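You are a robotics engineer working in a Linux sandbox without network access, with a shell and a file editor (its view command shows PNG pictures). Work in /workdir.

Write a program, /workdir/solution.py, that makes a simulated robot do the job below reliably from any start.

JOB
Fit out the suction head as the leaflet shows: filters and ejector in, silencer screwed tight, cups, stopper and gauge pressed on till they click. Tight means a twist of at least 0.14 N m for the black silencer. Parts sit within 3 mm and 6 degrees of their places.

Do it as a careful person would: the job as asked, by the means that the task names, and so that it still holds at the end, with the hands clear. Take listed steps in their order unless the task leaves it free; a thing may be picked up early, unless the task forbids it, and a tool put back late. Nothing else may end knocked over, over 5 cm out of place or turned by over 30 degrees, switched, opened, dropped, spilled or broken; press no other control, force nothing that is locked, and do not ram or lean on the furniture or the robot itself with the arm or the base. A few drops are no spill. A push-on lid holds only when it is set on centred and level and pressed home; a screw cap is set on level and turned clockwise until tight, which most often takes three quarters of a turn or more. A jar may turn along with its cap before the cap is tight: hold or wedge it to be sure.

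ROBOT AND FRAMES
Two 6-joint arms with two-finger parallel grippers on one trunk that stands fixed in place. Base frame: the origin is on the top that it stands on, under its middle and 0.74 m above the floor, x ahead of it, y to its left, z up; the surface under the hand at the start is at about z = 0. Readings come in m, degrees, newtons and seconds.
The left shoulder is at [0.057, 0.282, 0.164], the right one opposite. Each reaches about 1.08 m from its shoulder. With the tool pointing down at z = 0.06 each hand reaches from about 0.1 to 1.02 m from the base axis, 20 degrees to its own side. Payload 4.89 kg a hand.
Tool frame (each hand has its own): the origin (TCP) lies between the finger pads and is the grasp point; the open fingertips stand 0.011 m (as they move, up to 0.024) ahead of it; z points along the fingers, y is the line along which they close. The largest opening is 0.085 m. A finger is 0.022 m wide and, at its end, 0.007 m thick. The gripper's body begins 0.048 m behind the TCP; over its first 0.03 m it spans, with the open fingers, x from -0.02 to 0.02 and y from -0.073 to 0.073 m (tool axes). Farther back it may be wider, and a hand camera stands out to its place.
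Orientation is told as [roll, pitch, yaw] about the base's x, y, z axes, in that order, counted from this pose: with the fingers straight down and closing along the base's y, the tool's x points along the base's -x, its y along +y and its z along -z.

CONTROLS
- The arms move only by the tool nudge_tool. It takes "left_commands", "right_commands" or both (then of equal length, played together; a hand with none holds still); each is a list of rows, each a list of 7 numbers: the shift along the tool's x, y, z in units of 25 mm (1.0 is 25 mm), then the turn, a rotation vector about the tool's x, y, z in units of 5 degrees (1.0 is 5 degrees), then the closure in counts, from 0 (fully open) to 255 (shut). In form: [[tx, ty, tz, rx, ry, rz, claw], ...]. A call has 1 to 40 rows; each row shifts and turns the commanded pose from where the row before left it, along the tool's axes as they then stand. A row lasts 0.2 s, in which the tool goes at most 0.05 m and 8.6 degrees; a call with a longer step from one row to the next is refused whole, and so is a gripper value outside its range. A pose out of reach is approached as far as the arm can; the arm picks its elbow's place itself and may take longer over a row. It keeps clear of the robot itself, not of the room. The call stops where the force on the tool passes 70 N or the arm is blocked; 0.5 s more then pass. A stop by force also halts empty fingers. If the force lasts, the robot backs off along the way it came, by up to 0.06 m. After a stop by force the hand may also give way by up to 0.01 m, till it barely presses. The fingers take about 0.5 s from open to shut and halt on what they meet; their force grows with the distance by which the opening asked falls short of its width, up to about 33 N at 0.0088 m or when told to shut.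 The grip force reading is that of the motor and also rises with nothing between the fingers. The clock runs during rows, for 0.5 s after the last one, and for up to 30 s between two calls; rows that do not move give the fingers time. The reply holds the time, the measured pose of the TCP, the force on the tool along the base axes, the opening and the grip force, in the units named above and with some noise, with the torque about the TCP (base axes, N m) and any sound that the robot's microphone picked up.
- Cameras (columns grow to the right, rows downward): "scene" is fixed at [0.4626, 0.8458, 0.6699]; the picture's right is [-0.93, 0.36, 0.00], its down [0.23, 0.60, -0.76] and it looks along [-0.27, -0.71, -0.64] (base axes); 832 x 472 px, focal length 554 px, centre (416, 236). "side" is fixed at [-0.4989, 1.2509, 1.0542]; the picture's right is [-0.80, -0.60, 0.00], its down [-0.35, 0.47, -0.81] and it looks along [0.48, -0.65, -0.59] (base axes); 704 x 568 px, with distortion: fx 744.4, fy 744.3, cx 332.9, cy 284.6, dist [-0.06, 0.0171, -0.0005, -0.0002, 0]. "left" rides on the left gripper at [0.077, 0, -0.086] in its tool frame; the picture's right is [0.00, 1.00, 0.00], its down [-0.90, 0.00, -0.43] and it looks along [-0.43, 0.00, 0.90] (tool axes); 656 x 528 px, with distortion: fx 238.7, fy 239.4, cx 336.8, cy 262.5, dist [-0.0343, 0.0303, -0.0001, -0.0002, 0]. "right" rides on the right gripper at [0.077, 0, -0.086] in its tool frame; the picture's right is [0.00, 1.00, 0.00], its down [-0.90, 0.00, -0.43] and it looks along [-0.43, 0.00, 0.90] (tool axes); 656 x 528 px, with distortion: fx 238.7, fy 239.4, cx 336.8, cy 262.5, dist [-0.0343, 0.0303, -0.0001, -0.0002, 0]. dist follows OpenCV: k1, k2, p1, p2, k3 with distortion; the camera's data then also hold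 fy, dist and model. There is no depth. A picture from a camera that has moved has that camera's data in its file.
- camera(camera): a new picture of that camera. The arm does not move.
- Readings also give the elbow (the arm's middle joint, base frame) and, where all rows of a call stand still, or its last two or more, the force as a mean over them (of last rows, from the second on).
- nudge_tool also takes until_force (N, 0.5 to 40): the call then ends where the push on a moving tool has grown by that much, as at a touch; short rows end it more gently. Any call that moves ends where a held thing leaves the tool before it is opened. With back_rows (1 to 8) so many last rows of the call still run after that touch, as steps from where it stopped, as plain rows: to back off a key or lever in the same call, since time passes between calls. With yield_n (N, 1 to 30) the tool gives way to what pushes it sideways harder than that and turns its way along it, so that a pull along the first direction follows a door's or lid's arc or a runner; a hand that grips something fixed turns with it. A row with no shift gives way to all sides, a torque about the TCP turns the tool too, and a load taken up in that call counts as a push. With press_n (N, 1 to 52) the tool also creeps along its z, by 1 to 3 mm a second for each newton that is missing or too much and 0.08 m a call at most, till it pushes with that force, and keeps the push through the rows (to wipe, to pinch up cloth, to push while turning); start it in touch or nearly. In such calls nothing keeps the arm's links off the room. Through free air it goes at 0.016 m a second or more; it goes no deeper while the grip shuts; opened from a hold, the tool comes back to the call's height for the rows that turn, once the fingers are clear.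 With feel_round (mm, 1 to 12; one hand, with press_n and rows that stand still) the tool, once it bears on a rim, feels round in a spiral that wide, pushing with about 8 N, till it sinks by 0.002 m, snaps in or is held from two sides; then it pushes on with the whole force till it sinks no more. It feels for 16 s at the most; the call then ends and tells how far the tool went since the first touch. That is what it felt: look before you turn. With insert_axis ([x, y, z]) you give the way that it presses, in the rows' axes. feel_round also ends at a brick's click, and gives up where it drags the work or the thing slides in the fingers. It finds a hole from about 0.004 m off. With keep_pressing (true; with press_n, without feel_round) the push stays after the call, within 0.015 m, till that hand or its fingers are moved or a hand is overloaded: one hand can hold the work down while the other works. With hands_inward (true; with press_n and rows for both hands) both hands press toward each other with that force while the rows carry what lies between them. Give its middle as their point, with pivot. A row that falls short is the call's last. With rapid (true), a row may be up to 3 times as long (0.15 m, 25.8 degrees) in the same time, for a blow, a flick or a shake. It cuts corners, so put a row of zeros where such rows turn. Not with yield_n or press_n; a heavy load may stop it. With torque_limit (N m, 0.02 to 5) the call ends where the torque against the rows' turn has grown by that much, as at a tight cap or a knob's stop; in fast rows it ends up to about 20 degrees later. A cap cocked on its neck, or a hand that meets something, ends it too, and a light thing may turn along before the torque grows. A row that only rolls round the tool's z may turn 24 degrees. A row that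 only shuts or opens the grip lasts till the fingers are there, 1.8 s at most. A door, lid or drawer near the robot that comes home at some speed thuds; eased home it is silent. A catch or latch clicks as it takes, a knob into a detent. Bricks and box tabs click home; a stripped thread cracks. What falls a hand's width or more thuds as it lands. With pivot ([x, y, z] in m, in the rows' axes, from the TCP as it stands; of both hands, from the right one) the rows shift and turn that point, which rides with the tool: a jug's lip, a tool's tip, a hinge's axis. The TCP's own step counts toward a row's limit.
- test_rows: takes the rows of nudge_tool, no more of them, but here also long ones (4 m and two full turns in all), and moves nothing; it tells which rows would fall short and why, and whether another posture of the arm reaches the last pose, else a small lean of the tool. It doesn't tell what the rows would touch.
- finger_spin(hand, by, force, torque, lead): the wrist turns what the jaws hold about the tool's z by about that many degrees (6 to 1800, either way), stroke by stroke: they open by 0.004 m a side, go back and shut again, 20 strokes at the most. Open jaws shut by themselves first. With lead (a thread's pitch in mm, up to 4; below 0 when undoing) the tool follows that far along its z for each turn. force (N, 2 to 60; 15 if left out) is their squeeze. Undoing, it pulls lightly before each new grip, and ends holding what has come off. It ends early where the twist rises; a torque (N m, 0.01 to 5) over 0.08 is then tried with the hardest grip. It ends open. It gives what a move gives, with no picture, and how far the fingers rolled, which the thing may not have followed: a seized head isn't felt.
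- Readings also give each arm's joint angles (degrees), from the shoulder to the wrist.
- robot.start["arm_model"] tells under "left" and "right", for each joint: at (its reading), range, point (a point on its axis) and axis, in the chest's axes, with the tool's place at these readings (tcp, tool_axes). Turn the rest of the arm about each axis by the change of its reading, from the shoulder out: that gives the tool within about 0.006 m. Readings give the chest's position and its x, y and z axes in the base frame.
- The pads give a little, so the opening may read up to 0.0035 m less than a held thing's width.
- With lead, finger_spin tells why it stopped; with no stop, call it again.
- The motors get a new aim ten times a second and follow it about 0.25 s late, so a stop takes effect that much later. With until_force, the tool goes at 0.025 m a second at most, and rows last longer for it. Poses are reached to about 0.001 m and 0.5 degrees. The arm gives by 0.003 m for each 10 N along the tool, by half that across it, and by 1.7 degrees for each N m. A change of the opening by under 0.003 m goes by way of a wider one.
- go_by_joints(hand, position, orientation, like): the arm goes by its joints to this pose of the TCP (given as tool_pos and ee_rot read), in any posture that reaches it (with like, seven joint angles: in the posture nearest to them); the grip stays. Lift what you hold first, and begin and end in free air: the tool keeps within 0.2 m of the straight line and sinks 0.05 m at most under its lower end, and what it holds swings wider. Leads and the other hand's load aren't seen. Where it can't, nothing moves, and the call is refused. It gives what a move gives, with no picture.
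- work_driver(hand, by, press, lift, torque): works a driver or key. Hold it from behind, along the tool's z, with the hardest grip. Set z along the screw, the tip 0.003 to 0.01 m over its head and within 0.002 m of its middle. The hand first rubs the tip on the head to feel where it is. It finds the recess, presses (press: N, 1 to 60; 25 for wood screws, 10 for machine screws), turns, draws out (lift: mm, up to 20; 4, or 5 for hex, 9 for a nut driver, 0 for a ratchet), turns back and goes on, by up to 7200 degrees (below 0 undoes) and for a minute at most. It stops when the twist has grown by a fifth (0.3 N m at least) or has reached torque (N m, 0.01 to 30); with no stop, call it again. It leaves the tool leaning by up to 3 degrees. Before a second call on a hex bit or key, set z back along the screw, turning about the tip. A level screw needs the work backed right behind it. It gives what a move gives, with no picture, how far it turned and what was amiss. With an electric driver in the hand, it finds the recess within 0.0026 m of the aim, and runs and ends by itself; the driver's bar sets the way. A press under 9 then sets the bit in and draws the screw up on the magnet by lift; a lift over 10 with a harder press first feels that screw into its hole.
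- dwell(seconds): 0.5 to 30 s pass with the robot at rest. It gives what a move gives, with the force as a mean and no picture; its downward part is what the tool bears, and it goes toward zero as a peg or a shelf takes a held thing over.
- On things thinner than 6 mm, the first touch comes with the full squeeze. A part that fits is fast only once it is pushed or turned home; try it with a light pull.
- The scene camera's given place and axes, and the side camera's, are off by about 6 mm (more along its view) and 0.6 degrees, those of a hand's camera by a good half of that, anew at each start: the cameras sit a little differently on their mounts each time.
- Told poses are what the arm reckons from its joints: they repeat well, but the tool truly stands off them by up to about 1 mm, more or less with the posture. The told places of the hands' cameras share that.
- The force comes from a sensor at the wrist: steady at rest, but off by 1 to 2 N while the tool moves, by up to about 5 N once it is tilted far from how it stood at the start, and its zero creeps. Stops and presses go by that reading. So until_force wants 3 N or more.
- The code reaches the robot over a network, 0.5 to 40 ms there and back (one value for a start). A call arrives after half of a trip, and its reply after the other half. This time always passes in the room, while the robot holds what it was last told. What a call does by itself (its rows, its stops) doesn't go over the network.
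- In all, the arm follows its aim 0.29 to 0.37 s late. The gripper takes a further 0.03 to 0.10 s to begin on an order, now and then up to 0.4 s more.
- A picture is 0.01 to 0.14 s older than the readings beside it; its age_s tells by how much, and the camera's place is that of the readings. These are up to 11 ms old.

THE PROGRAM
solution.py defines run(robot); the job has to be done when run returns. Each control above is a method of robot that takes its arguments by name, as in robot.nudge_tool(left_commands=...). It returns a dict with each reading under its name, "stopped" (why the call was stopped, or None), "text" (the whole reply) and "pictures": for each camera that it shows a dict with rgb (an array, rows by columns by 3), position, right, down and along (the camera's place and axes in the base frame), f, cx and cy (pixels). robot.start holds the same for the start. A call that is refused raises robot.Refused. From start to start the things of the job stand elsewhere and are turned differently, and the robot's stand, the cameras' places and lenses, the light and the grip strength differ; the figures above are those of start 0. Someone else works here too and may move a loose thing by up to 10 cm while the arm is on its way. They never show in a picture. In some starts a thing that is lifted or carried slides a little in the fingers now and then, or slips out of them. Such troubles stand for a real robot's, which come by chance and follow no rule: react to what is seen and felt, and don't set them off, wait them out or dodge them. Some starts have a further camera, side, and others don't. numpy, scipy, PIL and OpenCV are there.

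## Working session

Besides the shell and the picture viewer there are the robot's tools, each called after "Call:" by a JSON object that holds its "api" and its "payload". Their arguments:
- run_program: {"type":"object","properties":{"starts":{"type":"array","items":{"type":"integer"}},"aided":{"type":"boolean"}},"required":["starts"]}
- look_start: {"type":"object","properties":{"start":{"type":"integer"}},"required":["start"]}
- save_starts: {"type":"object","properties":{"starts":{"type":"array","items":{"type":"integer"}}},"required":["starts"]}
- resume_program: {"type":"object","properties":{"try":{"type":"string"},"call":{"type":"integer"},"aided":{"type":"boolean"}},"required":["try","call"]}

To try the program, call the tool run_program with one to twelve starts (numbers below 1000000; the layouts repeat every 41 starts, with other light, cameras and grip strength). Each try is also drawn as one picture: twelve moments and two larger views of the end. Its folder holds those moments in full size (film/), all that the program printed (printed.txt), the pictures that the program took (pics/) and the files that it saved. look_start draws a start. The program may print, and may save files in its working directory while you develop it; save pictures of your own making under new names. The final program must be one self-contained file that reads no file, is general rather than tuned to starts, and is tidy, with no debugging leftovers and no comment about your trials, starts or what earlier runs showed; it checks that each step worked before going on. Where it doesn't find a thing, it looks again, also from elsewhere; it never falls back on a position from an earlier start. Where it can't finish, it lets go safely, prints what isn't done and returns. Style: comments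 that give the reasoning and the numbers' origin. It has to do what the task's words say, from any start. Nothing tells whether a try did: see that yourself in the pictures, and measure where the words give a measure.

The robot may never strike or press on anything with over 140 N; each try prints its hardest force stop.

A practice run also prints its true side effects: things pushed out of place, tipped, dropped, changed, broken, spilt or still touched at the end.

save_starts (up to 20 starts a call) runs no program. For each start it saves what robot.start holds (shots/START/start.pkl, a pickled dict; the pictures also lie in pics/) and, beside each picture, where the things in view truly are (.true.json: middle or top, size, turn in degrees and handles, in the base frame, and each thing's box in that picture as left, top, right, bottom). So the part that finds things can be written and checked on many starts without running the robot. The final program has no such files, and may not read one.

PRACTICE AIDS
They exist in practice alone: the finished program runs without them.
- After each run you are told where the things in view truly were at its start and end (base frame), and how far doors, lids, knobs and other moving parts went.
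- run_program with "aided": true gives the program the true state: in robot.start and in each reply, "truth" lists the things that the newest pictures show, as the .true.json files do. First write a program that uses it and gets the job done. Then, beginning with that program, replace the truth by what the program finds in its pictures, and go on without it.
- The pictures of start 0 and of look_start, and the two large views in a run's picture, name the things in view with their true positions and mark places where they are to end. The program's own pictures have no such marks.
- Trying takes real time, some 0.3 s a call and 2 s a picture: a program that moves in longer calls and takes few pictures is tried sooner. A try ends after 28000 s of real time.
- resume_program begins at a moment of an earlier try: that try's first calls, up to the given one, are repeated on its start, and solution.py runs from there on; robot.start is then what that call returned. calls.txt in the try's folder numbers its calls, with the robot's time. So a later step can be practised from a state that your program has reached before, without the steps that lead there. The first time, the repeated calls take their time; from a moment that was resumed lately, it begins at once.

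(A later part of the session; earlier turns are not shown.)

```bash
cd /workdir && cat src/b_vision.py
```

```text
# -------------------------------------------------------------------- seeing

# Hue and least strength of each paint against the bench's grey, in the plane of
# log(red / green) and log(blue / green), as measured: direction, leeway, strength.
PAINTS = {"blue": (150, 22, 0.4), "orange": (-47, 16, 0.45), "red": (-5, 18, 0.45),
          "green": (-143, 25, 0.35), "brass": (-76, 13, 0.4), "navy": (105, 20, 0.3)}


def ramp(value, low, high):
    return np.clip((value - low) / (high - low), 0, 1)


def blur(image, sigma):
    return cv2.GaussianBlur(image, (0, 0), sigma)


def sample(image, pixels):
    return map_coordinates(image, [pixels[..., 1], pixels[..., 0]], order=1, mode="nearest")


class Camera:
    """What is learnt about one hand camera: how it sits on its mount, and its colour cast."""

    def __init__(self):
        self.offset = np.zeros(6)       # shift and rotation vector, in its own axes
        self.casts = []


class View:
    """One picture, with the camera's place and the fingers masked."""

    def __init__(self, picture, camera, tool, gap, arms, screens=()):
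        self.camera, self.tool, self.gap, self.arms = camera, tool, gap, arms
        self.rgb = picture["rgb"].astype(np.float32)
        self.told = Pose(np.array(picture["position"]), Rotation.from_matrix(
            np.column_stack([picture["right"], picture["down"], picture["along"]])).as_matrix())
        self.focal = np.array([picture["f"], picture.get("fy", picture["f"])])
        self.middle = np.array([picture["cx"], picture["cy"]])
        self.dist = np.array(picture.get("dist", np.zeros(5)), float)
        self.log = np.log(blur(self.rgb, 0.8) + 4)
        upper = self.log[:len(self.log) // 2].reshape(-1, 3)      # mostly bench, no fingers
        camera.casts.append(np.median(upper - upper[:, 1:2], axis=0))
        self.level = np.percentile(upper[:, 1], 65)
        self.aim(screens)

    def aim(self, screens=()):
        """Take on the camera's calibration, and mask the gripper and these solids."""
        self.pose = self.placed(self.camera.offset)
        self.cache = {}
        rows, columns = self.rgb.shape[:2]
        rays = self.rays(grid(np.arange(1.5, rows, 4), np.arange(1.5, columns, 4))[:, ::-1])
        hidden = rays[:, 2] > -0.3          # too flat to show the bench
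        for solid in [*screens, *self.arms]:
            hidden |= solid.meets(self.pose.p, rays, 4 * MM)
        hidden = cv2.resize(hidden.reshape(len(range(2, rows, 4)), -1).astype(np.uint8), (columns, rows))
        hidden[:3] = hidden[:, :3] = hidden[:, -3:] = 1
        for low, high in finger_boxes(self.gap):
            corners = self.tool.to_world(grid(*zip(low, high)) * MM)
            cv2.fillConvexPoly(hidden, cv2.convexHull(self.project(corners).astype(np.int32)), 1)
        hidden[int(self.project(self.tool.to_world(-0.03 * UP))[1]):] = 1
        self.open = 1 - cv2.dilate(hidden, np.ones((3, 3))).astype(np.float32)

    def placed(self, offset):
        return Pose(self.told.to_world(offset[:3]), self.told.R @ Rotation.from_rotvec(offset[3:]).as_matrix())

    def project(self, points, pose=None):
        q = (pose or self.pose).to_local(points)
        depth = np.maximum(q[..., 2], 1e-4)
        x, y = np.clip(q[..., 0] / depth, -2, 2), np.clip(q[..., 1] / depth, -2, 2)
        k1, k2, p1, p2, k3 = self.dist
        r = x * x + y * y
        return self.middle + self.focal * np.stack([x * k + 2 * p1 * x * y + p2 * (r + 2 * x * x),
                                                    y * k + 2 * p2 * x * y + p1 * (r + 2 * y * y)], -1)

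    def rays(self, pixels):
        if not len(pixels):
            return np.zeros((0, 3))
        flat = ((pixels - self.middle) / self.focal).reshape(-1, 1, 2)
        flat = cv2.undistortPoints(flat, np.eye(3), self.dist).reshape(-1, 2)
        return unit(np.column_stack([flat, np.ones(len(flat))]) @ self.pose.R.T)

    def grain(self, point):
        """The size of a pixel at that point, were it in the middle of the picture."""
        return np.linalg.norm(point - self.pose.p, axis=-1) / self.focal[0]

    def sees(self, points):
        return sample(self.open, self.project(points))

    def paint(self, colour):
        """For each pixel, how much it looks like that colour: 0 to 1."""
        if colour not in self.cache:
            log = self.log - np.median(self.camera.casts, axis=0).astype(np.float32)
            red, blue = log[..., 0] - log[..., 1], log[..., 2] - log[..., 1]
            light, strength = log[..., 1] - self.level, np.hypot(red, blue)
            plain = 1 - ramp(strength, 0.25, 0.35)
            if colour == "white":       # filters, dial and paper are 0.18 warmer; sunlit bench 0.09
                halo = cv2.dilate(ramp(strength, 0.3, 0.4) * (red > blue), np.ones((5, 5)))
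                value = ramp(red - blue, 0.02, 0.16) * ramp(light, -1.1, -0.8) * (1 - halo)
            elif colour == "black":     # the silencer is 1.1 darker than the bench, a tray 0.6
                value = ramp(-light, 0.55, 1.1) * plain
            elif colour == "grey":      # the trays are also 0.1 colder
                value = ramp(blue - red - 0.15 * light, 0.08, 0.16) * plain
            else:
                hue, leeway, least = PAINTS[colour]
                off = np.abs((np.degrees(np.arctan2(blue, red)) - hue + 180) % 360 - 180)
                value = ramp(-off, -leeway - 5, -leeway + 5) * ramp(strength, least - 0.2, least + 0.1)
            self.cache[colour] = value.astype(np.float32)
        return self.cache[colour]

    def edges(self):
        """Every colour edge to a part of a pixel, and its normal."""
        if "edges" not in self.cache:
            red, green, blue = np.moveaxis(np.sqrt(self.rgb + 4), 2, 0)
            # Colour is grainier than brightness, so it is smoothed more.
            layers = [blur((red + green + blue) / 3, 0.6), blur(red - blue, 1.1),
                      blur(green - (red + blue) / 2, 1.1)]
            gy, gx = np.gradient(np.array(layers), axis=(1, 2))
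            xx, xy, yy = (gx * gx).sum(0), (gx * gy).sum(0), (gy * gy).sum(0)
            strength = np.sqrt((xx + yy) / 2 + np.hypot((xx - yy) / 2, xy))
            rows, columns = np.nonzero((strength > 0.07) & (self.open > 0))
            way = 0.5 * np.arctan2(2 * xy, xx - yy)[rows, columns]
            pixels, normals = np.column_stack([columns, rows]), np.column_stack([np.cos(way), np.sin(way)])
            before, here, after = (sample(strength, pixels + k * normals) for k in (-1, 0, 1))
            peak = (here > before) & (here >= after)
            shift = (before - after)[peak] / (before - 2 * here + after)[peak] / 2
            self.cache["edges"] = pixels[peak] + shift[:, None] * normals[peak], normals[peak]
        return self.cache["edges"]

    def outline(self, colour):
        """Lines of sight along the borders of that colour, and a pixel further out."""
        if ("outline", colour) not in self.cache:
            pixels, normals = self.edges()
            pixels, normals = np.vstack([pixels, pixels]), np.vstack([normals, -normals])
            inside, outside = (sample(self.paint(colour), pixels + k * normals) for k in (-2, 2))
            border = (inside > 0.35) & (outside < inside - 0.25)
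            if colour == "black":       # against a tray in shadow only the step in brightness tells
                step = sample(self.log[..., 1], pixels + 2 * normals) - sample(self.log[..., 1], pixels - 2 * normals)
                border = (inside > 0.15) & (step > 0.15)
            pixels, normals = pixels[border], normals[border]
            self.cache["outline", colour] = self.rays(pixels), self.rays(pixels + normals)
        return self.cache["outline", colour]


def vote(views, colour, points):
    """How far the views agree that there is this colour at each point; near views count more."""
    total, weights = 0, 0
    for view in views:
        pixels = view.project(points)
        weight = sample(view.open, pixels) * (MM / view.grain(points)) ** 2
        total, weights = total + weight * sample(view.paint(colour), pixels), weights + weight
    return total / (weights + 0.05)


# ------------------------------------------------------------- fixed things

def locate(score, guess, spans, fine=1):
    """The (x, y, yaw) near guess that score likes best: a grid, then finer ones round its best."""
    best, spans, steps = np.array(guess, float), np.array(spans, float), np.array([0.012, 0.012, 6]) / fine
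    while steps[0] > 0.5 * MM:
        trials = best + grid(*[np.arange(-(s // d), s // d + 1) * d for s, d in zip(spans, steps)])
        yaw = np.radians(trials[:, 2:])

        def lay(points):
            x, y, z = np.asarray(points).T
            return np.stack([trials[:, :1] + x * np.cos(yaw) - y * np.sin(yaw),
                             trials[:, 1:2] + x * np.sin(yaw) + y * np.cos(yaw), z + 0 * yaw], -1)

        scores = score(lay)
        best, spans, steps = trials[scores.argmax()], steps * 1.01, steps / 2
    return on_bench(*best), scores.max()


def border(half, height, count=7):
    """Points round a rectangle."""
    along = np.linspace(-0.9, 0.9, count)
    points = np.vstack([grid([-1, 1], along), grid(along, [-1, 1])]) * half
    return np.column_stack([points, np.full(len(points), height)]) * MM


class Chart:
    """The vote for one colour over the whole bench at one height, for quick look-up."""
    CELL = 2 * MM
    XS, YS = np.arange(0, 0.76, CELL), np.arange(-0.8, 0.8, CELL)

    def __init__(self, views, colour, height):
        self.points = grid(self.XS, self.YS, [height])
        self.image = vote(views, colour, self.points).reshape(len(self.XS), -1)

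    def __call__(self, points):
        return sample(self.image, (points[..., 1::-1] - [self.YS[0], self.XS[0]]) / self.CELL)

    def densest(self, radius):
        return self.points[blur(self.image, radius / self.CELL).argmax()]

    def clear(self, solid, margin=0.0):
        self.image[solid.distance(self.points).reshape(self.image.shape) < margin] = 0


def find_head(views):
    """By its brass port and the pattern of dark bores round it; None if it is not in sight."""
    brass, best = Chart(views, "brass", 0.047), (None, 0.2)
    rims = (PORTS[:, None, :3] + ring(0.009, 6)).reshape(-1, 3)
    for _ in range(3):
        spot = brass.densest(0.006)
        brass.clear(rod(spot - UP, spot + UP, 0.03))
        # View by view, as the cameras are not calibrated yet and disagree by a bore's width.
        for view in (view for view in views if view.sees(spot[None])[0] > 0.5):
            def contrast(lay):
                bore, rim = (sample(view.log[..., 1], view.project(lay(at))) for at in (PORTS[:, :3], rims))
                darker = np.median(rim.reshape(len(rim), -1, 6), axis=2) - bore
                return (darker.clip(0, 0.5) * view.sees(lay(PORTS[:, :3]))).mean(1)

            found = locate(contrast, [*(spot - PORTS[BRASS_PORT, :3])[:2], 0], [0.013, 0.013, 15], fine=4)
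            best = max(best, found, key=lambda pair: pair[1])
    return best[0]


def find_leaflet(views, head):
    """Paper just inside the sheet's foot and sides, and none just outside."""
    def rim(inset):
        top = LEAFLET_TOP * np.array([[0.04], [0.1], [0.16], [0.22], [0.3], [0.4]])
        front = (inset * unit(LEAFLET_TOP) if inset > 0 else inset * X) + np.outer(np.linspace(-190, 190, 12), Y)
        return np.vstack([front] + [top + side * (LEAFLET_HALF - inset) * Y for side in (-1, 1)]) * MM

    inside, outside = np.vstack([rim(3), rim(12)]), np.vstack([rim(-3), rim(-12)])
    pose, score = locate(lambda lay: vote(views, "white", lay(inside)).mean(1)
                         - vote(views, "white", lay(outside)).mean(1), [head.p[0] + 0.24, head.p[1], 0], [0.06, 0.22, 13])
    return leaflet_solids(pose) if score > 0.1 else []


def find_bin(views):
    """Dark blue just inside its foot and the rims of its sides, and none just outside."""
    def rim(inset):
        sides = grid(np.linspace(-0.6, 0.6, 5) * BIN_HALF[0], [-1, 1], [BIN_TOP - 6]) * [1, BIN_HALF[1] - inset, 1]
        return np.vstack([border(BIN_HALF - inset, 3, 5), sides * MM])

    spot = Chart(views, "navy", 0.03).densest(0.04)
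    views = [view for view in views if view.sees(spot + ring(0.07, 6)).any()]
    inside, outside = rim(7), rim(-5)
    pose, score = locate(lambda lay: vote(views, "navy", lay(inside)).mean(1)
                         - vote(views, "navy", lay(outside)).mean(1), [*spot[:2], 0], [0.08, 0.06, 48])
    return [box(pose, (*-BIN_HALF, 0), (*BIN_HALF, BIN_TOP))] if score > 0.1 else []


def find_trays(views, head):
    """Each tray's grey rectangle; the sockets' dark bores tell which way round that one lies."""
    grey, bores = Chart(views, "grey", TRAY_TOP), Chart(views, "black", 0.02)
    grey.clear(head_solids(head)[0], 2 * MM)
    solids = []
    for tray in (SOCKET_TRAY, PEG_TRAY):
        half, pegs = np.array(tray[0]), np.array(tray[1])[:, :3] * MM
        inside = np.vstack([border(half - inset, 0) for inset in (3, 12, 35)])
        outside = np.vstack([border(half + outset, 0) for outset in (3, 12)])
        pose, score = locate(lambda lay: grey(lay(inside)).mean(1) - grey(lay(outside)).mean(1),
                             [*grey.densest(0.05)[:2], 0], [0.08, 0.1, 90])
        if score > 0.3:
            pose = max(pose, Pose(pose.p, pose.R @ turn(UP, 180)), key=lambda p: bores(p.to_world(pegs)).sum())
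            solids += tray_solids(pose, tray)
            grey.clear(solids[-1 - len(pegs)], 0.01)
    return solids


def bore_pixel(view, centre, radius, search):
    """Where a bore's middle shows in the picture, from the edge of its dark disc; or None."""
    light, around = blur(view.rgb[..., :2].mean(2), 0.5) + 4, ring(1, 24)

    def at(points):
        return sample(light, view.project(points))

    span = np.arange(-search, search + 1e-6, 0.5 * MM)
    trials = (centre + grid(span, span, [0]))[:, None]
    contrast = np.log(at(trials + around * (radius + 1.2 * MM)) / at(trials + around * (radius - 1.2 * MM)))
    contrast = contrast.clip(-1, 0.5).mean(1)
    centre, radii = trials[contrast.argmax(), 0], radius + np.arange(-1.5, 1.51, 0.1) * MM
    if contrast.max() < 0.25 or view.sees(centre + around * 2 * radius).min() < 1:
        return None
    circle, step = np.column_stack([around[:, :2], np.ones(24)]), 0.4 * MM * around[:, None]
    for _ in range(2):
        spokes = centre + around[:, None] * radii[:, None]
        found, weight = radii[(at(spokes + step) - at(spokes - step)).argmax(1)], np.ones(24)
        for _ in range(5):
            fit = np.linalg.lstsq(circle * weight[:, None], found * weight, rcond=None)[0]
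            weight = 1 / np.hypot(1, (found - circle @ fit) / (0.25 * MM))
        centre = centre + [fit[0], fit[1], 0]
    return view.project(centre)


def calibrate(camera, views, head):
    """Fit the camera's mount and the head's place together to the bores, seen from all round.

    Returns the head as this arm reckons places, or None if the fit is poor.
    """
    spread = np.array([3 * MM] * 3 + [np.radians(0.35)] * 3)     # the mount's stated error
    x = np.r_[head.p[:2], np.degrees(np.arctan2(head.R[1, 0], head.R[0, 0])), camera.offset]
    for search in (12 * MM, 2 * MM):
        seen = [(view, port[:3], bore_pixel(view, on_bench(*x[:3]).to_world(port[:3]), port[3], search))
                for view in views for port in PORTS]
        seen = [item for item in seen if item[2] is not None]
        if len(seen) < 12:
            return None

        def errors(x):
            head = on_bench(*x[:3])
            pixels = [view.project(head.to_world(port), view.placed(x[3:])) - pixel for view, port, pixel in seen]
            return np.r_[np.ravel(pixels) / 0.25, x[3:] / spread]

        x = least_squares(errors, x, loss="soft_l1", x_scale=np.r_[MM, MM, 0.3, spread]).x
        camera.offset = x[3:]
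        for view in views:
            view.aim()
    return on_bench(*x[:3]) if np.median(np.abs(errors(x))) < 2.5 else None


# --------------------------------------------------------------- loose parts

class Outlines:
    """The borders of one kind's colours near a spot, in several views, to fit its pose to."""

    def __init__(self, kind, views, spot, leeway, seated=False):
        self.kind, self.views, self.spot, self.faces = kind, views, spot, kind.faces(seated)
        self.lines, sources = [], []
        for colour, face in self.faces.items():
            rows = []
            for number, view in enumerate(views):
                rays, beyond = view.outline(colour)
                near = np.linalg.norm(np.cross(rays, spot - view.pose.p), axis=1) < kind.radius + leeway
                eye = np.tile([*view.pose.p, view.grain(spot)], (near.sum(), 1))
                rows.append(np.column_stack([eye, rays[near], beyond[near]]))
                sources += [number] * near.sum()
            self.lines.append((face, np.vstack(rows)))
        self.grain = np.concatenate([lines[:, 3] for _, lines in self.lines])
        self.source = np.eye(len(views))[sources]       # which view each line comes from

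    def misses(self, centres, axes, beyond=False):
        """In pixels, one row for each pose."""
        return np.hstack([face.miss(centres, axes, lines[:, :3], lines[:, 7:] if beyond else lines[:, 4:7])
                          for face, lines in self.lines]) / self.grain

    def weights(self, centres, axes, scale):
        """A border counts where it lies near the part's own and faces the same way."""
        misses = self.misses(centres, axes)
        outward = self.misses(centres, axes, True) - misses > 0.15
        return misses, outward / (1 + (misses / scale) ** 2) ** 2

    def fit(self, starts, shift, tilt, scales, frame=BASE):
        """Refine each start by robust Gauss-Newton steps, and return the parts and their scores.

        shift and tilt are how far the truth may lie from a start: along the frame's axes,
        and in degrees about the frame's y and the axis square to it. There is a step for each
        of the scales, which tell in mm how far off a border may lie and still count.
        """
        centres, axes = np.array([p.centre for p in starts]), np.array([p.axis for p in starts])
        lever, nudge = 15 * MM, 0.25 * MM
        prior = 0.5 / np.r_[np.ones(3) * shift, np.radians(np.ones(2) * tilt) * lever] ** 2
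        gone = np.zeros((len(starts), 5))
        for scale in scales:
            sides = np.array([across(axis) for axis in axes @ frame.R]) @ frame.R.T
            tips = np.stack([np.cross(sides, axes), sides], 1) / lever
            misses, weights = self.weights(centres, axes, np.maximum(scale * MM / self.grain, 0.8))
            slopes = [self.misses(centres + nudge * way, axes) for way in frame.R.T]
            slopes += [self.misses(centres, unit(axes + nudge * tips[:, k])) for k in (0, 1)]
            slopes = (np.stack(slopes, -1) - misses[..., None]) / nudge
            weighted = np.swapaxes(slopes * weights[..., None], 1, 2)
            normal = weighted @ slopes + np.diag(prior + 0.5 / MM ** 2)
            step = -np.linalg.solve(normal, weighted @ misses[..., None] + (prior * gone)[..., None])[..., 0]
            gone += step
            centres = centres + step[:, :3] @ frame.R.T
            axes = unit(axes + step[:, 3:4] * tips[:, 0] + step[:, 4:] * tips[:, 1])
        # The roots favour a pose that suits all views over one that suits only one of them.
        weights = self.weights(centres, axes, np.maximum(scale * MM / self.grain, 1))[1]
        scores = np.sqrt(weights @ self.source).sum(1) ** 2
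        return [Part(self.kind, *pose) for pose in zip(centres, axes)], scores

    def rated(self, part):
        """The part with its fit: the share of its border found, times that of its colour.

        That is taken over the two best views, as it may be hidden in others.
        """
        centre, axis = part.centre[None], part.axis[None]
        found = self.weights(centre, axis, 1.5)[1] @ self.source
        fits = []
        for view, border_found in zip(self.views, found[0]):
            grain = view.grain(part.centre)
            span = np.arange(-1.5 * self.kind.radius // grain, 1.5 * self.kind.radius / grain + 1)
            pixels = view.project(part.centre) + grid(span, span)
            pixels = pixels[sample(view.open, pixels) > 0.5]
            rays, length, filled, area = view.rays(pixels), 0, 0, 0
            inner = np.zeros(len(rays), bool)
            for colour, face in reversed(self.faces.items()):
                misses = face.miss(centre, axis, view.pose.p[None], rays)[0] / grain
                mine = (misses < -0.7) & ~inner
                length += (np.abs(misses) < 0.5).sum()
                filled, area = filled + sample(view.paint(colour), pixels[mine]).sum(), area + mine.sum()
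                inner |= misses < 1
                if not mine.any():      # a gauge that hides its dial could be any black thing
                    border_found *= 0.5
            fits.append(min(border_found / max(length, 12), 1) * filled / max(area, 1))
        return part._replace(fit=np.mean(np.sqrt(sorted(fits)[-2:])) ** 2)


COARSE, FINE = np.geomspace(4, 1, 7), np.geomspace(1.5, 0.4, 8)
HUNCH = 0.05        # the fit given to a spot of colour that is worth a closer look


def identify(kind, views, spot, supports, sure=1.0):
    """The pose of a part of this kind near the spot.

    Most parts stand, so that is tried first, and taken at once if it fits better than sure.
    """
    outlines = Outlines(kind, views, spot, 10 * MM)
    if len(outlines.grain) < 10:
        return resting(kind, spot * [1, 1, 0])

    def borne(parts):
        """Nothing floats or is sunk into what bears it, beyond the cameras' error."""
        gaps = np.array([clearance(supports, part.rims(), 0.01).min() for part in parts])
        return 1 - 0.5 * ramp(np.abs(gaps), 2 * MM, 5 * MM)

    levels = [z for z in (0, TRAY_TOP, PLATE_TOP)
              if z == 0 or any(solid.distance(np.r_[spot[:2], z - MM]) < kind.radius for solid in supports)]
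    starts = [resting(kind, np.r_[spot[:2], z]) for z in levels]
    standing, scores = outlines.fit(starts, np.array([20, 20, 0.3]) * MM, 0.01, np.r_[COARSE, FINE])
    scores *= borne(standing)
    best, bar = outlines.rated(standing[scores.argmax()]._replace(axis=UP)), scores.max()
    if best.fit > sure:
        return best

    axes = [UP, -UP] + [heading(h) * np.sin(t) + UP * np.cos(t) for t in np.radians([45, 90])
                        for h in range(0, 360, 30)]
    level = levels[-1] if spot[2] > PLATE_TOP else 0
    parts, scores = outlines.fit([resting(kind, np.r_[spot[:2], level], axis) for axis in axes], 20 * MM, 60, COARSE)
    parts = [parts[i] for i in np.argsort(-scores * borne(parts))[:4]]
    # The two ends of a part look much alike, so each pose is also tried end for end.
    parts, scores = outlines.fit(parts + [part._replace(axis=-part.axis) for part in parts], 20 * MM, 60, FINE)
    # With three more freedoms to take up errors, another pose has to fit clearly better:
    # the more so where it is as steep as a standing part, and looks like one from above.
    scores *= borne(parts) * [0.85 - 0.2 * ramp(abs(part.axis[2]), 0.8, 0.95) for part in parts]
    return outlines.rated(parts[scores.argmax()]) if scores.max() > bar else best


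def find_parts(views, kinds, supports, low, high, known, sure):
    """The parts of these kinds between two corners of the bench, the best fitting first."""
    xs, ys = np.arange(low[0], high[0], 2 * MM), np.arange(low[1], high[1], 2 * MM)
    points = grid(np.array([7, 14, 22, 30, 42, 54]) * MM, xs, ys)[:, [1, 2, 0]].reshape(6, len(xs), -1, 3)
    found = []
    for colour in ("blue", "orange", "green", "red", "black", "white"):
        alike = [kind for kind in kinds if colour in kind.faces()]
        if not alike:
            continue
        # A part's middle shows in its colour from all sides, and so does only that point.
        width = min(kind.width for kind in alike)
        scores = np.array([blur(vote(views, colour, layer), width / 8 / MM) for layer in points])
        scores -= grey_opening(scores, (1, 23, 23))        # light and shade are wider than any part
        peaks = (scores == maximum_filter(scores, (11, 7, 7))) & (scores > 0.2)
        peaks[peaks] = clearance(supports, points[peaks].reshape(-1, 3), 0.01) > 0 if peaks.any() else []
        tries = 3 + sum(COUNTS[kind] for kind in alike)
        for spot in points[peaks][np.argsort(-scores[peaks])]:
            if tries and not any(part.contains(spot) for part in known + [p for p in found if p.fit > 0.5]):
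                near = sorted(views, key=lambda view: view.grain(spot) + 1 - view.sees(spot[None])[0])[:4]
                found += [identify(kind, near, spot, supports, sure) for kind in alike]
                tries -= 1
    parts = []
    for part in sorted(found, key=lambda part: -part.fit):
        rivals = [other for other in parts if other.kind is part.kind or other.fit > part.fit + 0.3]
        if not any(other.contains(part.centre) for other in known + rivals):
            parts.append(part._replace(fit=max(part.fit, HUNCH)))
    return parts
```

```bash
cd /workdir && cat src/c_arm.py src/d_plan.py
```

```text
# ---------------------------------------------------------------------- arms

DOWN = np.diag([-1.0, 1, -1])       # the tool's axes when its three angles read 0
JOINT_RANGE = np.array([(-170, -95, 2, -66, -170, -175), (170, 112, 164, 273, 170, 175)])
FOOT = np.array([0.06, -0.42, 0.164])       # where the right arm's first two axes meet
UPPER, FORE, ASIDE, WRIST, HAND = 0.425, 0.392, 0.134, 0.1, 0.242       # from its arm_model


class Chain:
    """An arm's kinematics, elbow up. The left arm is the right one's mirror image."""

    def __init__(self, side):
        self.mirror = np.array([1, -side, 1])

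    def forward(self, joints):
        """The tool's pose, and the links as (start, end, radius)."""
        q = np.radians(joints)
        out, aside = heading(joints[0]), heading(joints[0] + 90)

        def lean(by):
            return np.sin(by) * out + np.cos(by) * UP

        elbow = FOOT + UPPER * lean(q[1])
        knuckle = elbow + FORE * lean(q[1] + q[2])
        ahead = lean(q[1] + q[2] - q[3] + np.pi / 2)
        wrist = knuckle + ASIDE * aside + WRIST * ahead
        z = np.cos(q[4]) * aside - np.sin(q[4]) * lean(q[1] + q[2] - q[3])
        x = -ahead * np.cos(q[5]) - np.cross(z, ahead) * np.sin(q[5])
        # The upper arm stands 0.138 m aside; the joints' housings overhang by about their radius.
        links = [(FOOT - 0.07 * UP, FOOT + 0.065 * UP, 0.062), (FOOT, FOOT + 0.205 * aside, 0.062),
                 (FOOT + 0.138 * aside, elbow + 0.138 * aside, 0.056), (elbow, elbow + 0.205 * aside, 0.062),
                 (elbow, knuckle, 0.046), (knuckle - 0.05 * aside, knuckle + ASIDE * aside, 0.042),
                 (wrist - (WRIST + 0.055) * ahead, wrist, 0.042), (wrist - 0.055 * z, wrist + (HAND - 0.1) * z, 0.042)]
        axes = np.column_stack([x, np.cross(z, x), z]) * np.outer(self.mirror, self.mirror)
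        return (Pose((wrist + HAND * z) * self.mirror, axes),
                [(start * self.mirror, end * self.mirror, radius) for start, end, radius in links])

    def inverse(self, pose):
        """The joint angles for a pose, or None where it is out of reach."""
        x, _, z = (pose.R * np.outer(self.mirror, self.mirror)).T
        wrist = pose.p * self.mirror - HAND * z - FOOT
        if np.hypot(*wrist[:2]) < 1.5 * ASIDE:
            return None
        first = np.degrees(np.arctan2(wrist[1], wrist[0]) - np.arcsin(ASIDE / np.hypot(*wrist[:2])))
        out, aside = heading(first), heading(first + 90)
        ahead = unit(np.cross(z, aside))
        far, high = (wrist - WRIST * ahead) @ out, (wrist - WRIST * ahead)[2]
        bend = np.arccos(np.clip((far ** 2 + high ** 2 - UPPER ** 2 - FORE ** 2) / (2 * UPPER * FORE), -1, 1))
        second = np.arctan2(far, high) - np.arctan2(FORE * np.sin(bend), UPPER + FORE * np.cos(bend))
        joints = np.r_[first, np.degrees([second, bend, second + bend - np.arctan2(-ahead[2], ahead @ out),
                                          np.arccos(z @ aside), np.arctan2(-x @ np.cross(z, ahead), -x @ ahead)])]
        # Keep off the stops, from folding up, and from where two axes line up and the arm whirls.
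        inside = (joints > JOINT_RANGE[0] + 3).all() and (joints < JOINT_RANGE[1] - 3).all()
        return joints if inside and 15 < joints[2] < 157 and 20 < joints[4] < 160 else None

    def reach(self, pose):
        """Like inverse, but also None where the hand comes within 25 mm of its own arm.

        That is about where the robot begins to refuse a pose.
        """
        joints = self.inverse(pose)
        if joints is None:
            return None
        links = self.forward(joints)[1]
        own, (middles, radii) = [rod(*link) for link in links[:5]], balls(links[5:])
        palm = pose.to_world(PALM)
        near = min(min(link.distance(palm).min(), (link.distance(middles) - radii).min()) for link in own[:3])
        return joints if near > 0.025 and own[4].distance(palm).min() > 0.015 else None

    def room(self, path, solids, hand):
        """The least clearance, up to 0.04 m, of the links and these points of the hand on a path."""
        poses, links = zip(*map(self.forward, path))
        middles, radii = balls([link for posture in links for link in posture[2:]])
        points = np.vstack([pose.to_world(hand) for pose in poses])
        return min((clearance(solids, middles, 0.11) - radii).min(), clearance(solids, points, 0.04).min())

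    def sweep(self, stops):
        """Joint angles from stop to stop, close enough together for one row each."""
        path = []
        for start, end in zip(stops, stops[1:]):
            poses = [self.forward(joints)[0] for joints in np.linspace(start, end, 9)]
            count = 8 * max(row_count(a, b, ROW) for a, b in zip(poses, poses[1:]))
            path += list(np.linspace(start, end, int(count) + 2)[1:])
        return path


def balls(links):
    """Middles and radii of balls that fill the links."""
    rows = []
    for start, end, radius in links:
        inset = 0.6 * radius * unit(end - start)
        middles = np.linspace(start + inset, end - inset, int(np.linalg.norm(end - start) / 0.04) + 1)
        rows.append(np.column_stack([middles, np.full(len(middles), radius)]))
    rows = np.vstack(rows)
    return rows[:, :3], rows[:, 3]


ROW = 0.045     # the longest step, a tenth under the limit; 8 degrees go with it


def twist(start, end):
    """The rotation vector from one pose to another, in the first one's axes, in degrees."""
    return Rotation.from_matrix(start.R.T @ end.R).as_rotvec(degrees=True)


def row_count(start, end, step):
    return max(np.linalg.norm(end.p - start.p) / step, np.linalg.norm(twist(start, end)) / 8 * ROW / step)


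def line(start, end, step):
    count = int(row_count(start, end, step)) + 1
    spin = twist(start, end)
    return [Pose(start.p + share * (end.p - start.p), start.R @ turn(spin, share))
            for share in np.arange(1, count + 1) / count]


class Setback(Exception):
    """Something did not work this time, and may be tried again."""


class Arm(Chain):
    """One arm. Each move starts from the measured pose, so errors do not add up."""
    WIDE = 0.085

    def __init__(self, robot, name, side):
        super().__init__(side)
        self.robot, self.name, self.side = robot, name, side
        self.camera = Camera()
        self.head = None            # the head as this arm reckons places
        self.opening = self.WIDE    # what the fingers are told; 0 is the full squeeze
        self.held = None            # the part in the fingers, in the tool's frame
        self.heard = ""
        self.refused = []           # poses that the robot would not take
        # Beside the work and above it, and clear of the right-hand wall.
        self.rest = Pose(np.array([0.40, 0.46 * side, 0.28]), DOWN)
        self.read(robot.start)

    def read(self, reply):
        def reading(key):
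            return np.array(reply[f"{self.name}_{key}"])

        self.pose = Pose(reading("tool_pos"), Rotation.from_euler("xyz", reading("ee_rot"), True).as_matrix() @ DOWN)
        self.joints = np.delete(reading("joint angles"), 2)     # the third reading is a dummy
        self.gap, self.force = float(reading("finger_gap")), reading("wrist_force")
        self.heard += str(reply.get("heard", ""))
        return reply

    def solids(self, joints, margin=0.01):
        """The arm as an obstacle. The robot keeps more distance from it than from its mast."""
        pose, links = self.forward(joints)
        return ([rod(start, end, radius + margin) for start, end, radius in links]
                + [box(pose, (-66, -85, -125), (112, 85, 35))])

    def hand(self):
        """Points on the gripper, as it is and as it will be, and on what it holds."""
        if self.held:
            return np.vstack([PALM, finger_points(self.gap), self.held.rims()])
        return np.vstack([PALM, finger_points(self.gap), finger_points(self.opening)])

    def rows(self, poses):
        claw = 255 * (1 - self.opening / self.WIDE)
        return [[*map(float, start.to_local(end.p) / 0.025), *map(float, twist(start, end) / 5), float(claw)]
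                for start, end in zip([self.pose] + poses, poses)]

    def can_follow(self, poses):
        """Ask the robot. It takes 40 rows, but long ones, so the poses are thinned out."""
        poses = poses[::-(len(poses) // 40 + 1)][::-1]
        reply = self.robot.test_rows(**{self.name + "_commands": self.rows(poses)})
        return not any("fall short" in key for key in reply)

    def follow(self, poses, **options):
        """Go through the poses; returns whether the call was stopped on the way."""
        rows = self.rows(poses)
        for first in range(0, len(rows), 40):
            reply = self.read(self.robot.nudge_tool(**{self.name + "_commands": rows[first:first + 40]}, **options))
            if reply["stopped"]:
                return True
        return False

    def glide(self, poses):
        """Move through free air. Two more rows at the end let the lagging arm settle."""
        if self.follow(poses + 2 * poses[-1:]) or np.linalg.norm(self.pose.p - poses[-1].p) > 0.015:
            raise Setback(f"the {self.name} arm was stopped on its way")

    def slide(self, goal, step=0.02):
        self.glide(line(self.pose, goal, step))

    def feel(self, goal, force, step):
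        """Go straight for the goal, and return whether that force was met before it."""
        return self.follow(line(self.pose, goal, step) + [goal], until_force=force)

    def set_fingers(self, opening):
        self.opening = opening
        self.follow([self.pose])

    def route(self, goal, solids):
        """A clear way to the goal, by the joints: direct, or higher up, or by way of a hub."""
        hand, end = self.hand(), self.inverse(goal)
        if end is None:
            return None
        margin = min(0.015, 0.7 * self.room([self.joints, end], solids, hand))
        hubs = [[]] + [[Pose(np.array([x, y * self.side, z]), DOWN)]
                       for x, y, z in ((0.34, 0.2, 0.2), (0.40, 0.46, 0.28), (0.34, 0.0, 0.3))]
        for hub, rise in itertools.product(hubs, (0, 0.04, 0.1, 0.18)):
            over = [self.pose.moved(rise * UP), *hub, goal.moved(rise * UP)] if rise else hub
            stops = [self.joints] + [self.reach(pose) for pose in over] + [end]
            if all(stop is not None for stop in stops):
                path = self.sweep(stops)
                if self.room(path, solids, hand) >= margin:
                    poses = [self.forward(joints)[0] for joints in path]
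                    if self.can_follow(poses):
                        return poses
        return None

    def travel(self, goal, solids):
        poses = self.route(goal, solids)
        if poses is None:
            self.refused.append(goal)
            raise Setback(f"the {self.name} arm found no clear way")
        self.glide(poses)

    def was_refused(self, pose):
        return any(np.linalg.norm(pose.p - other.p) < 0.03 and np.linalg.norm(twist(pose, other)) < 20
                   for other in self.refused)


# ------------------------------------------------------------------ planning

TRAVEL_HEIGHT = 0.1     # for the lowest point in transit; the fitted silencer's top is at 0.079
PLAYS = (14 * MM, 7 * MM)       # how much wider than the part the fingers open; the second if crowded

Plan = namedtuple("Plan", "cost arm hold play pick goal")


def holds(kind, lean, centred):
    """Ways to hold a part that leans so far from the fingers' line, each with its cost.

    A long line of contact keeps the part from turning between the pads.
    """
    axis = np.array([np.sin(np.radians(lean)), 0, -np.cos(np.radians(lean))])
    low, high = kind.grip
    along = np.outer(np.linspace(low - high, high - low, 41) / 2, axis)
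    for aside, depth in itertools.product([0] if centred else (0, -4, 4, -7, 7), (3, 4.5, 6, 8, 10, 12)):
        middle = np.array([aside * MM, 0, -depth * MM])
        on_pad = (np.abs((middle + along)[:, 0]) < 10 * MM) & ((middle + along)[:, 2] < -0.5 * MM)
        contact = on_pad.mean() * (high - low)
        if contact > 6 * MM:
            centre = middle + tip_reach(kind.width) * UP + (kind.length - low - high) / 2 * axis
            yield (max(16 * MM - contact, 0) / (8 * MM)) ** 2 + (aside / 7) ** 2, Part(kind, centre, axis)


def stances(part, lean):
    """The tool's axes all round a part, and what their tilt costs. The pads close about level."""
    level = unit(np.cross(UP, part.axis)) if abs(part.axis[2]) < 0.999 else across(part.axis)
    sides = [turn(part.axis, spin) @ level for spin in range(0, 360, 15)]
    axes = np.array([np.column_stack([np.cross(part.axis, y), y, -part.axis]) @ turn(Y, lean) for y in sides])
    tilts = np.degrees(np.arccos(np.clip(-axes[:, 2, 2], -1, 1)))
    usable = (tilts < 62) & (np.abs(axes[:, 2, 1]) < 0.3)
    return axes[usable], ((tilts / 35) ** 2 + 15 * axes[:, 2, 1] ** 2)[usable]


def lifted(pose, by):
    """The pose raised along the pads' faces, so that they slide past the part."""
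    way = UP - pose.R[:, 1] * pose.R[2, 1]
    return pose.moved(way * by / way[2])


def hover(pose, part):
    """The pose above this one at which the fingers and the part are at travelling height."""
    return lifted(pose, TRAVEL_HEIGHT - min(part.rims()[:, 2].min(), pose.p[2] - 0.02))


def crowding(room, wanted):
    """The cost of having less room than wanted."""
    return np.where(room > wanted / 10, 3 * (1 - np.minimum(room / wanted, 1)) ** 2, np.inf)


class Site:
    """A place at which a part is picked or put, and what it costs each arm to stand there.

    Obstacles rise from the bench, so a gripper that is clear down there is clear above it.
    """

    def __init__(self, part, solids, others, wanted):
        self.part, self.solids, self.others, self.wanted = part, solids, others, wanted
        self.stances, self.postures = {}, {}

    def around(self, lean):
        if lean not in self.stances:
            self.stances[lean] = stances(self.part, lean)
        return self.stances[lean]

    def posture(self, arm, pose):
        """The cost of the arm's links, from down at the part to travelling height."""
        above = hover(pose, self.part)
        path = [arm.reach(pose), arm.reach(above)]
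        if path[0] is None or path[1] is None or arm.was_refused(above):
            return np.inf
        room = min(arm.room(path, self.others[arm], PALM), arm.room(path, self.solids, PALM) + 0.01)
        # An unwound wrist and a short reach make for short ways and small errors.
        return (crowding(room, 0.04) * (1 if room > 0.02 else np.inf) + 0.3 * (path[0][5] / 150) ** 2
                + np.linalg.norm(pose.p - FOOT * arm.mirror) ** 2)

    def best(self, hold, play, arms):
        """For each arm, the least cost of this hold here and the tool's pose for it."""
        lean = round(np.degrees(np.arctan2(hold.axis[0], -hold.axis[2])), 1)
        axes, costs = self.around(lean)
        best = {arm: (np.inf, None) for arm in arms}
        if not len(axes):
            return best
        places = self.part.centre - axes @ hold.centre
        fingers = np.vstack([finger_points(hold.kind.width), finger_points(hold.kind.width + play)])
        for points, wanted in ((fingers, self.wanted), (PALM, 0.015)):
            points = places[:, None] + points @ axes.transpose(0, 2, 1)
            costs = costs + crowding(clearance(self.solids, points, wanted).min(1), wanted)
        for arm, i in itertools.product(arms, np.argsort(costs)):
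            if costs[i] < best[arm][0]:
                pose = Pose(places[i], axes[i])
                # Holds differ by too little to matter to the links, so those are checked once.
                if (arm, lean, i) not in self.postures:
                    self.postures[arm, lean, i] = self.posture(arm, pose)
                best[arm] = min(best[arm], (costs[i] + self.postures[arm, lean, i], pose), key=lambda pair: pair[0])
        return best


def plan_move(source, target, arms, centred=False):
    """The cheapest way to take a part from one site to another in one grip, or None.

    arms gives each arm's own cost. Holds are tried in the order of the least they can cost.
    """
    options = []
    for lean in [0] if centred else range(-180, 180, 15):
        tilts = [site.around(lean)[1] for site in (source, target)]
        if len(tilts[0]) and len(tilts[1]):
            options += [(cost + sum(map(min, tilts)), cost, hold) for cost, hold in holds(source.part.kind, lean, centred)]
    best = Plan(np.inf, *[None] * 5)
    for least, cost, hold in sorted(options, key=lambda option: option[0]):
        if least + 1 > best.cost:       # the links and the crowding hardly ever cost less than 1
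            break
        puts = target.best(hold, PLAYS[1], arms)
        able = [arm for arm in arms if cost + puts[arm][0] < best.cost]
        for extra, play in enumerate(PLAYS if able else ()):
            for arm, (pick_cost, pick) in source.best(hold, play, able).items():
                total = cost + extra + pick_cost + puts[arm][0] + arms[arm]
                if total < best.cost:
                    best = Plan(total, arm, hold, play, pick, target.part)
    return best if best.arm else None
```

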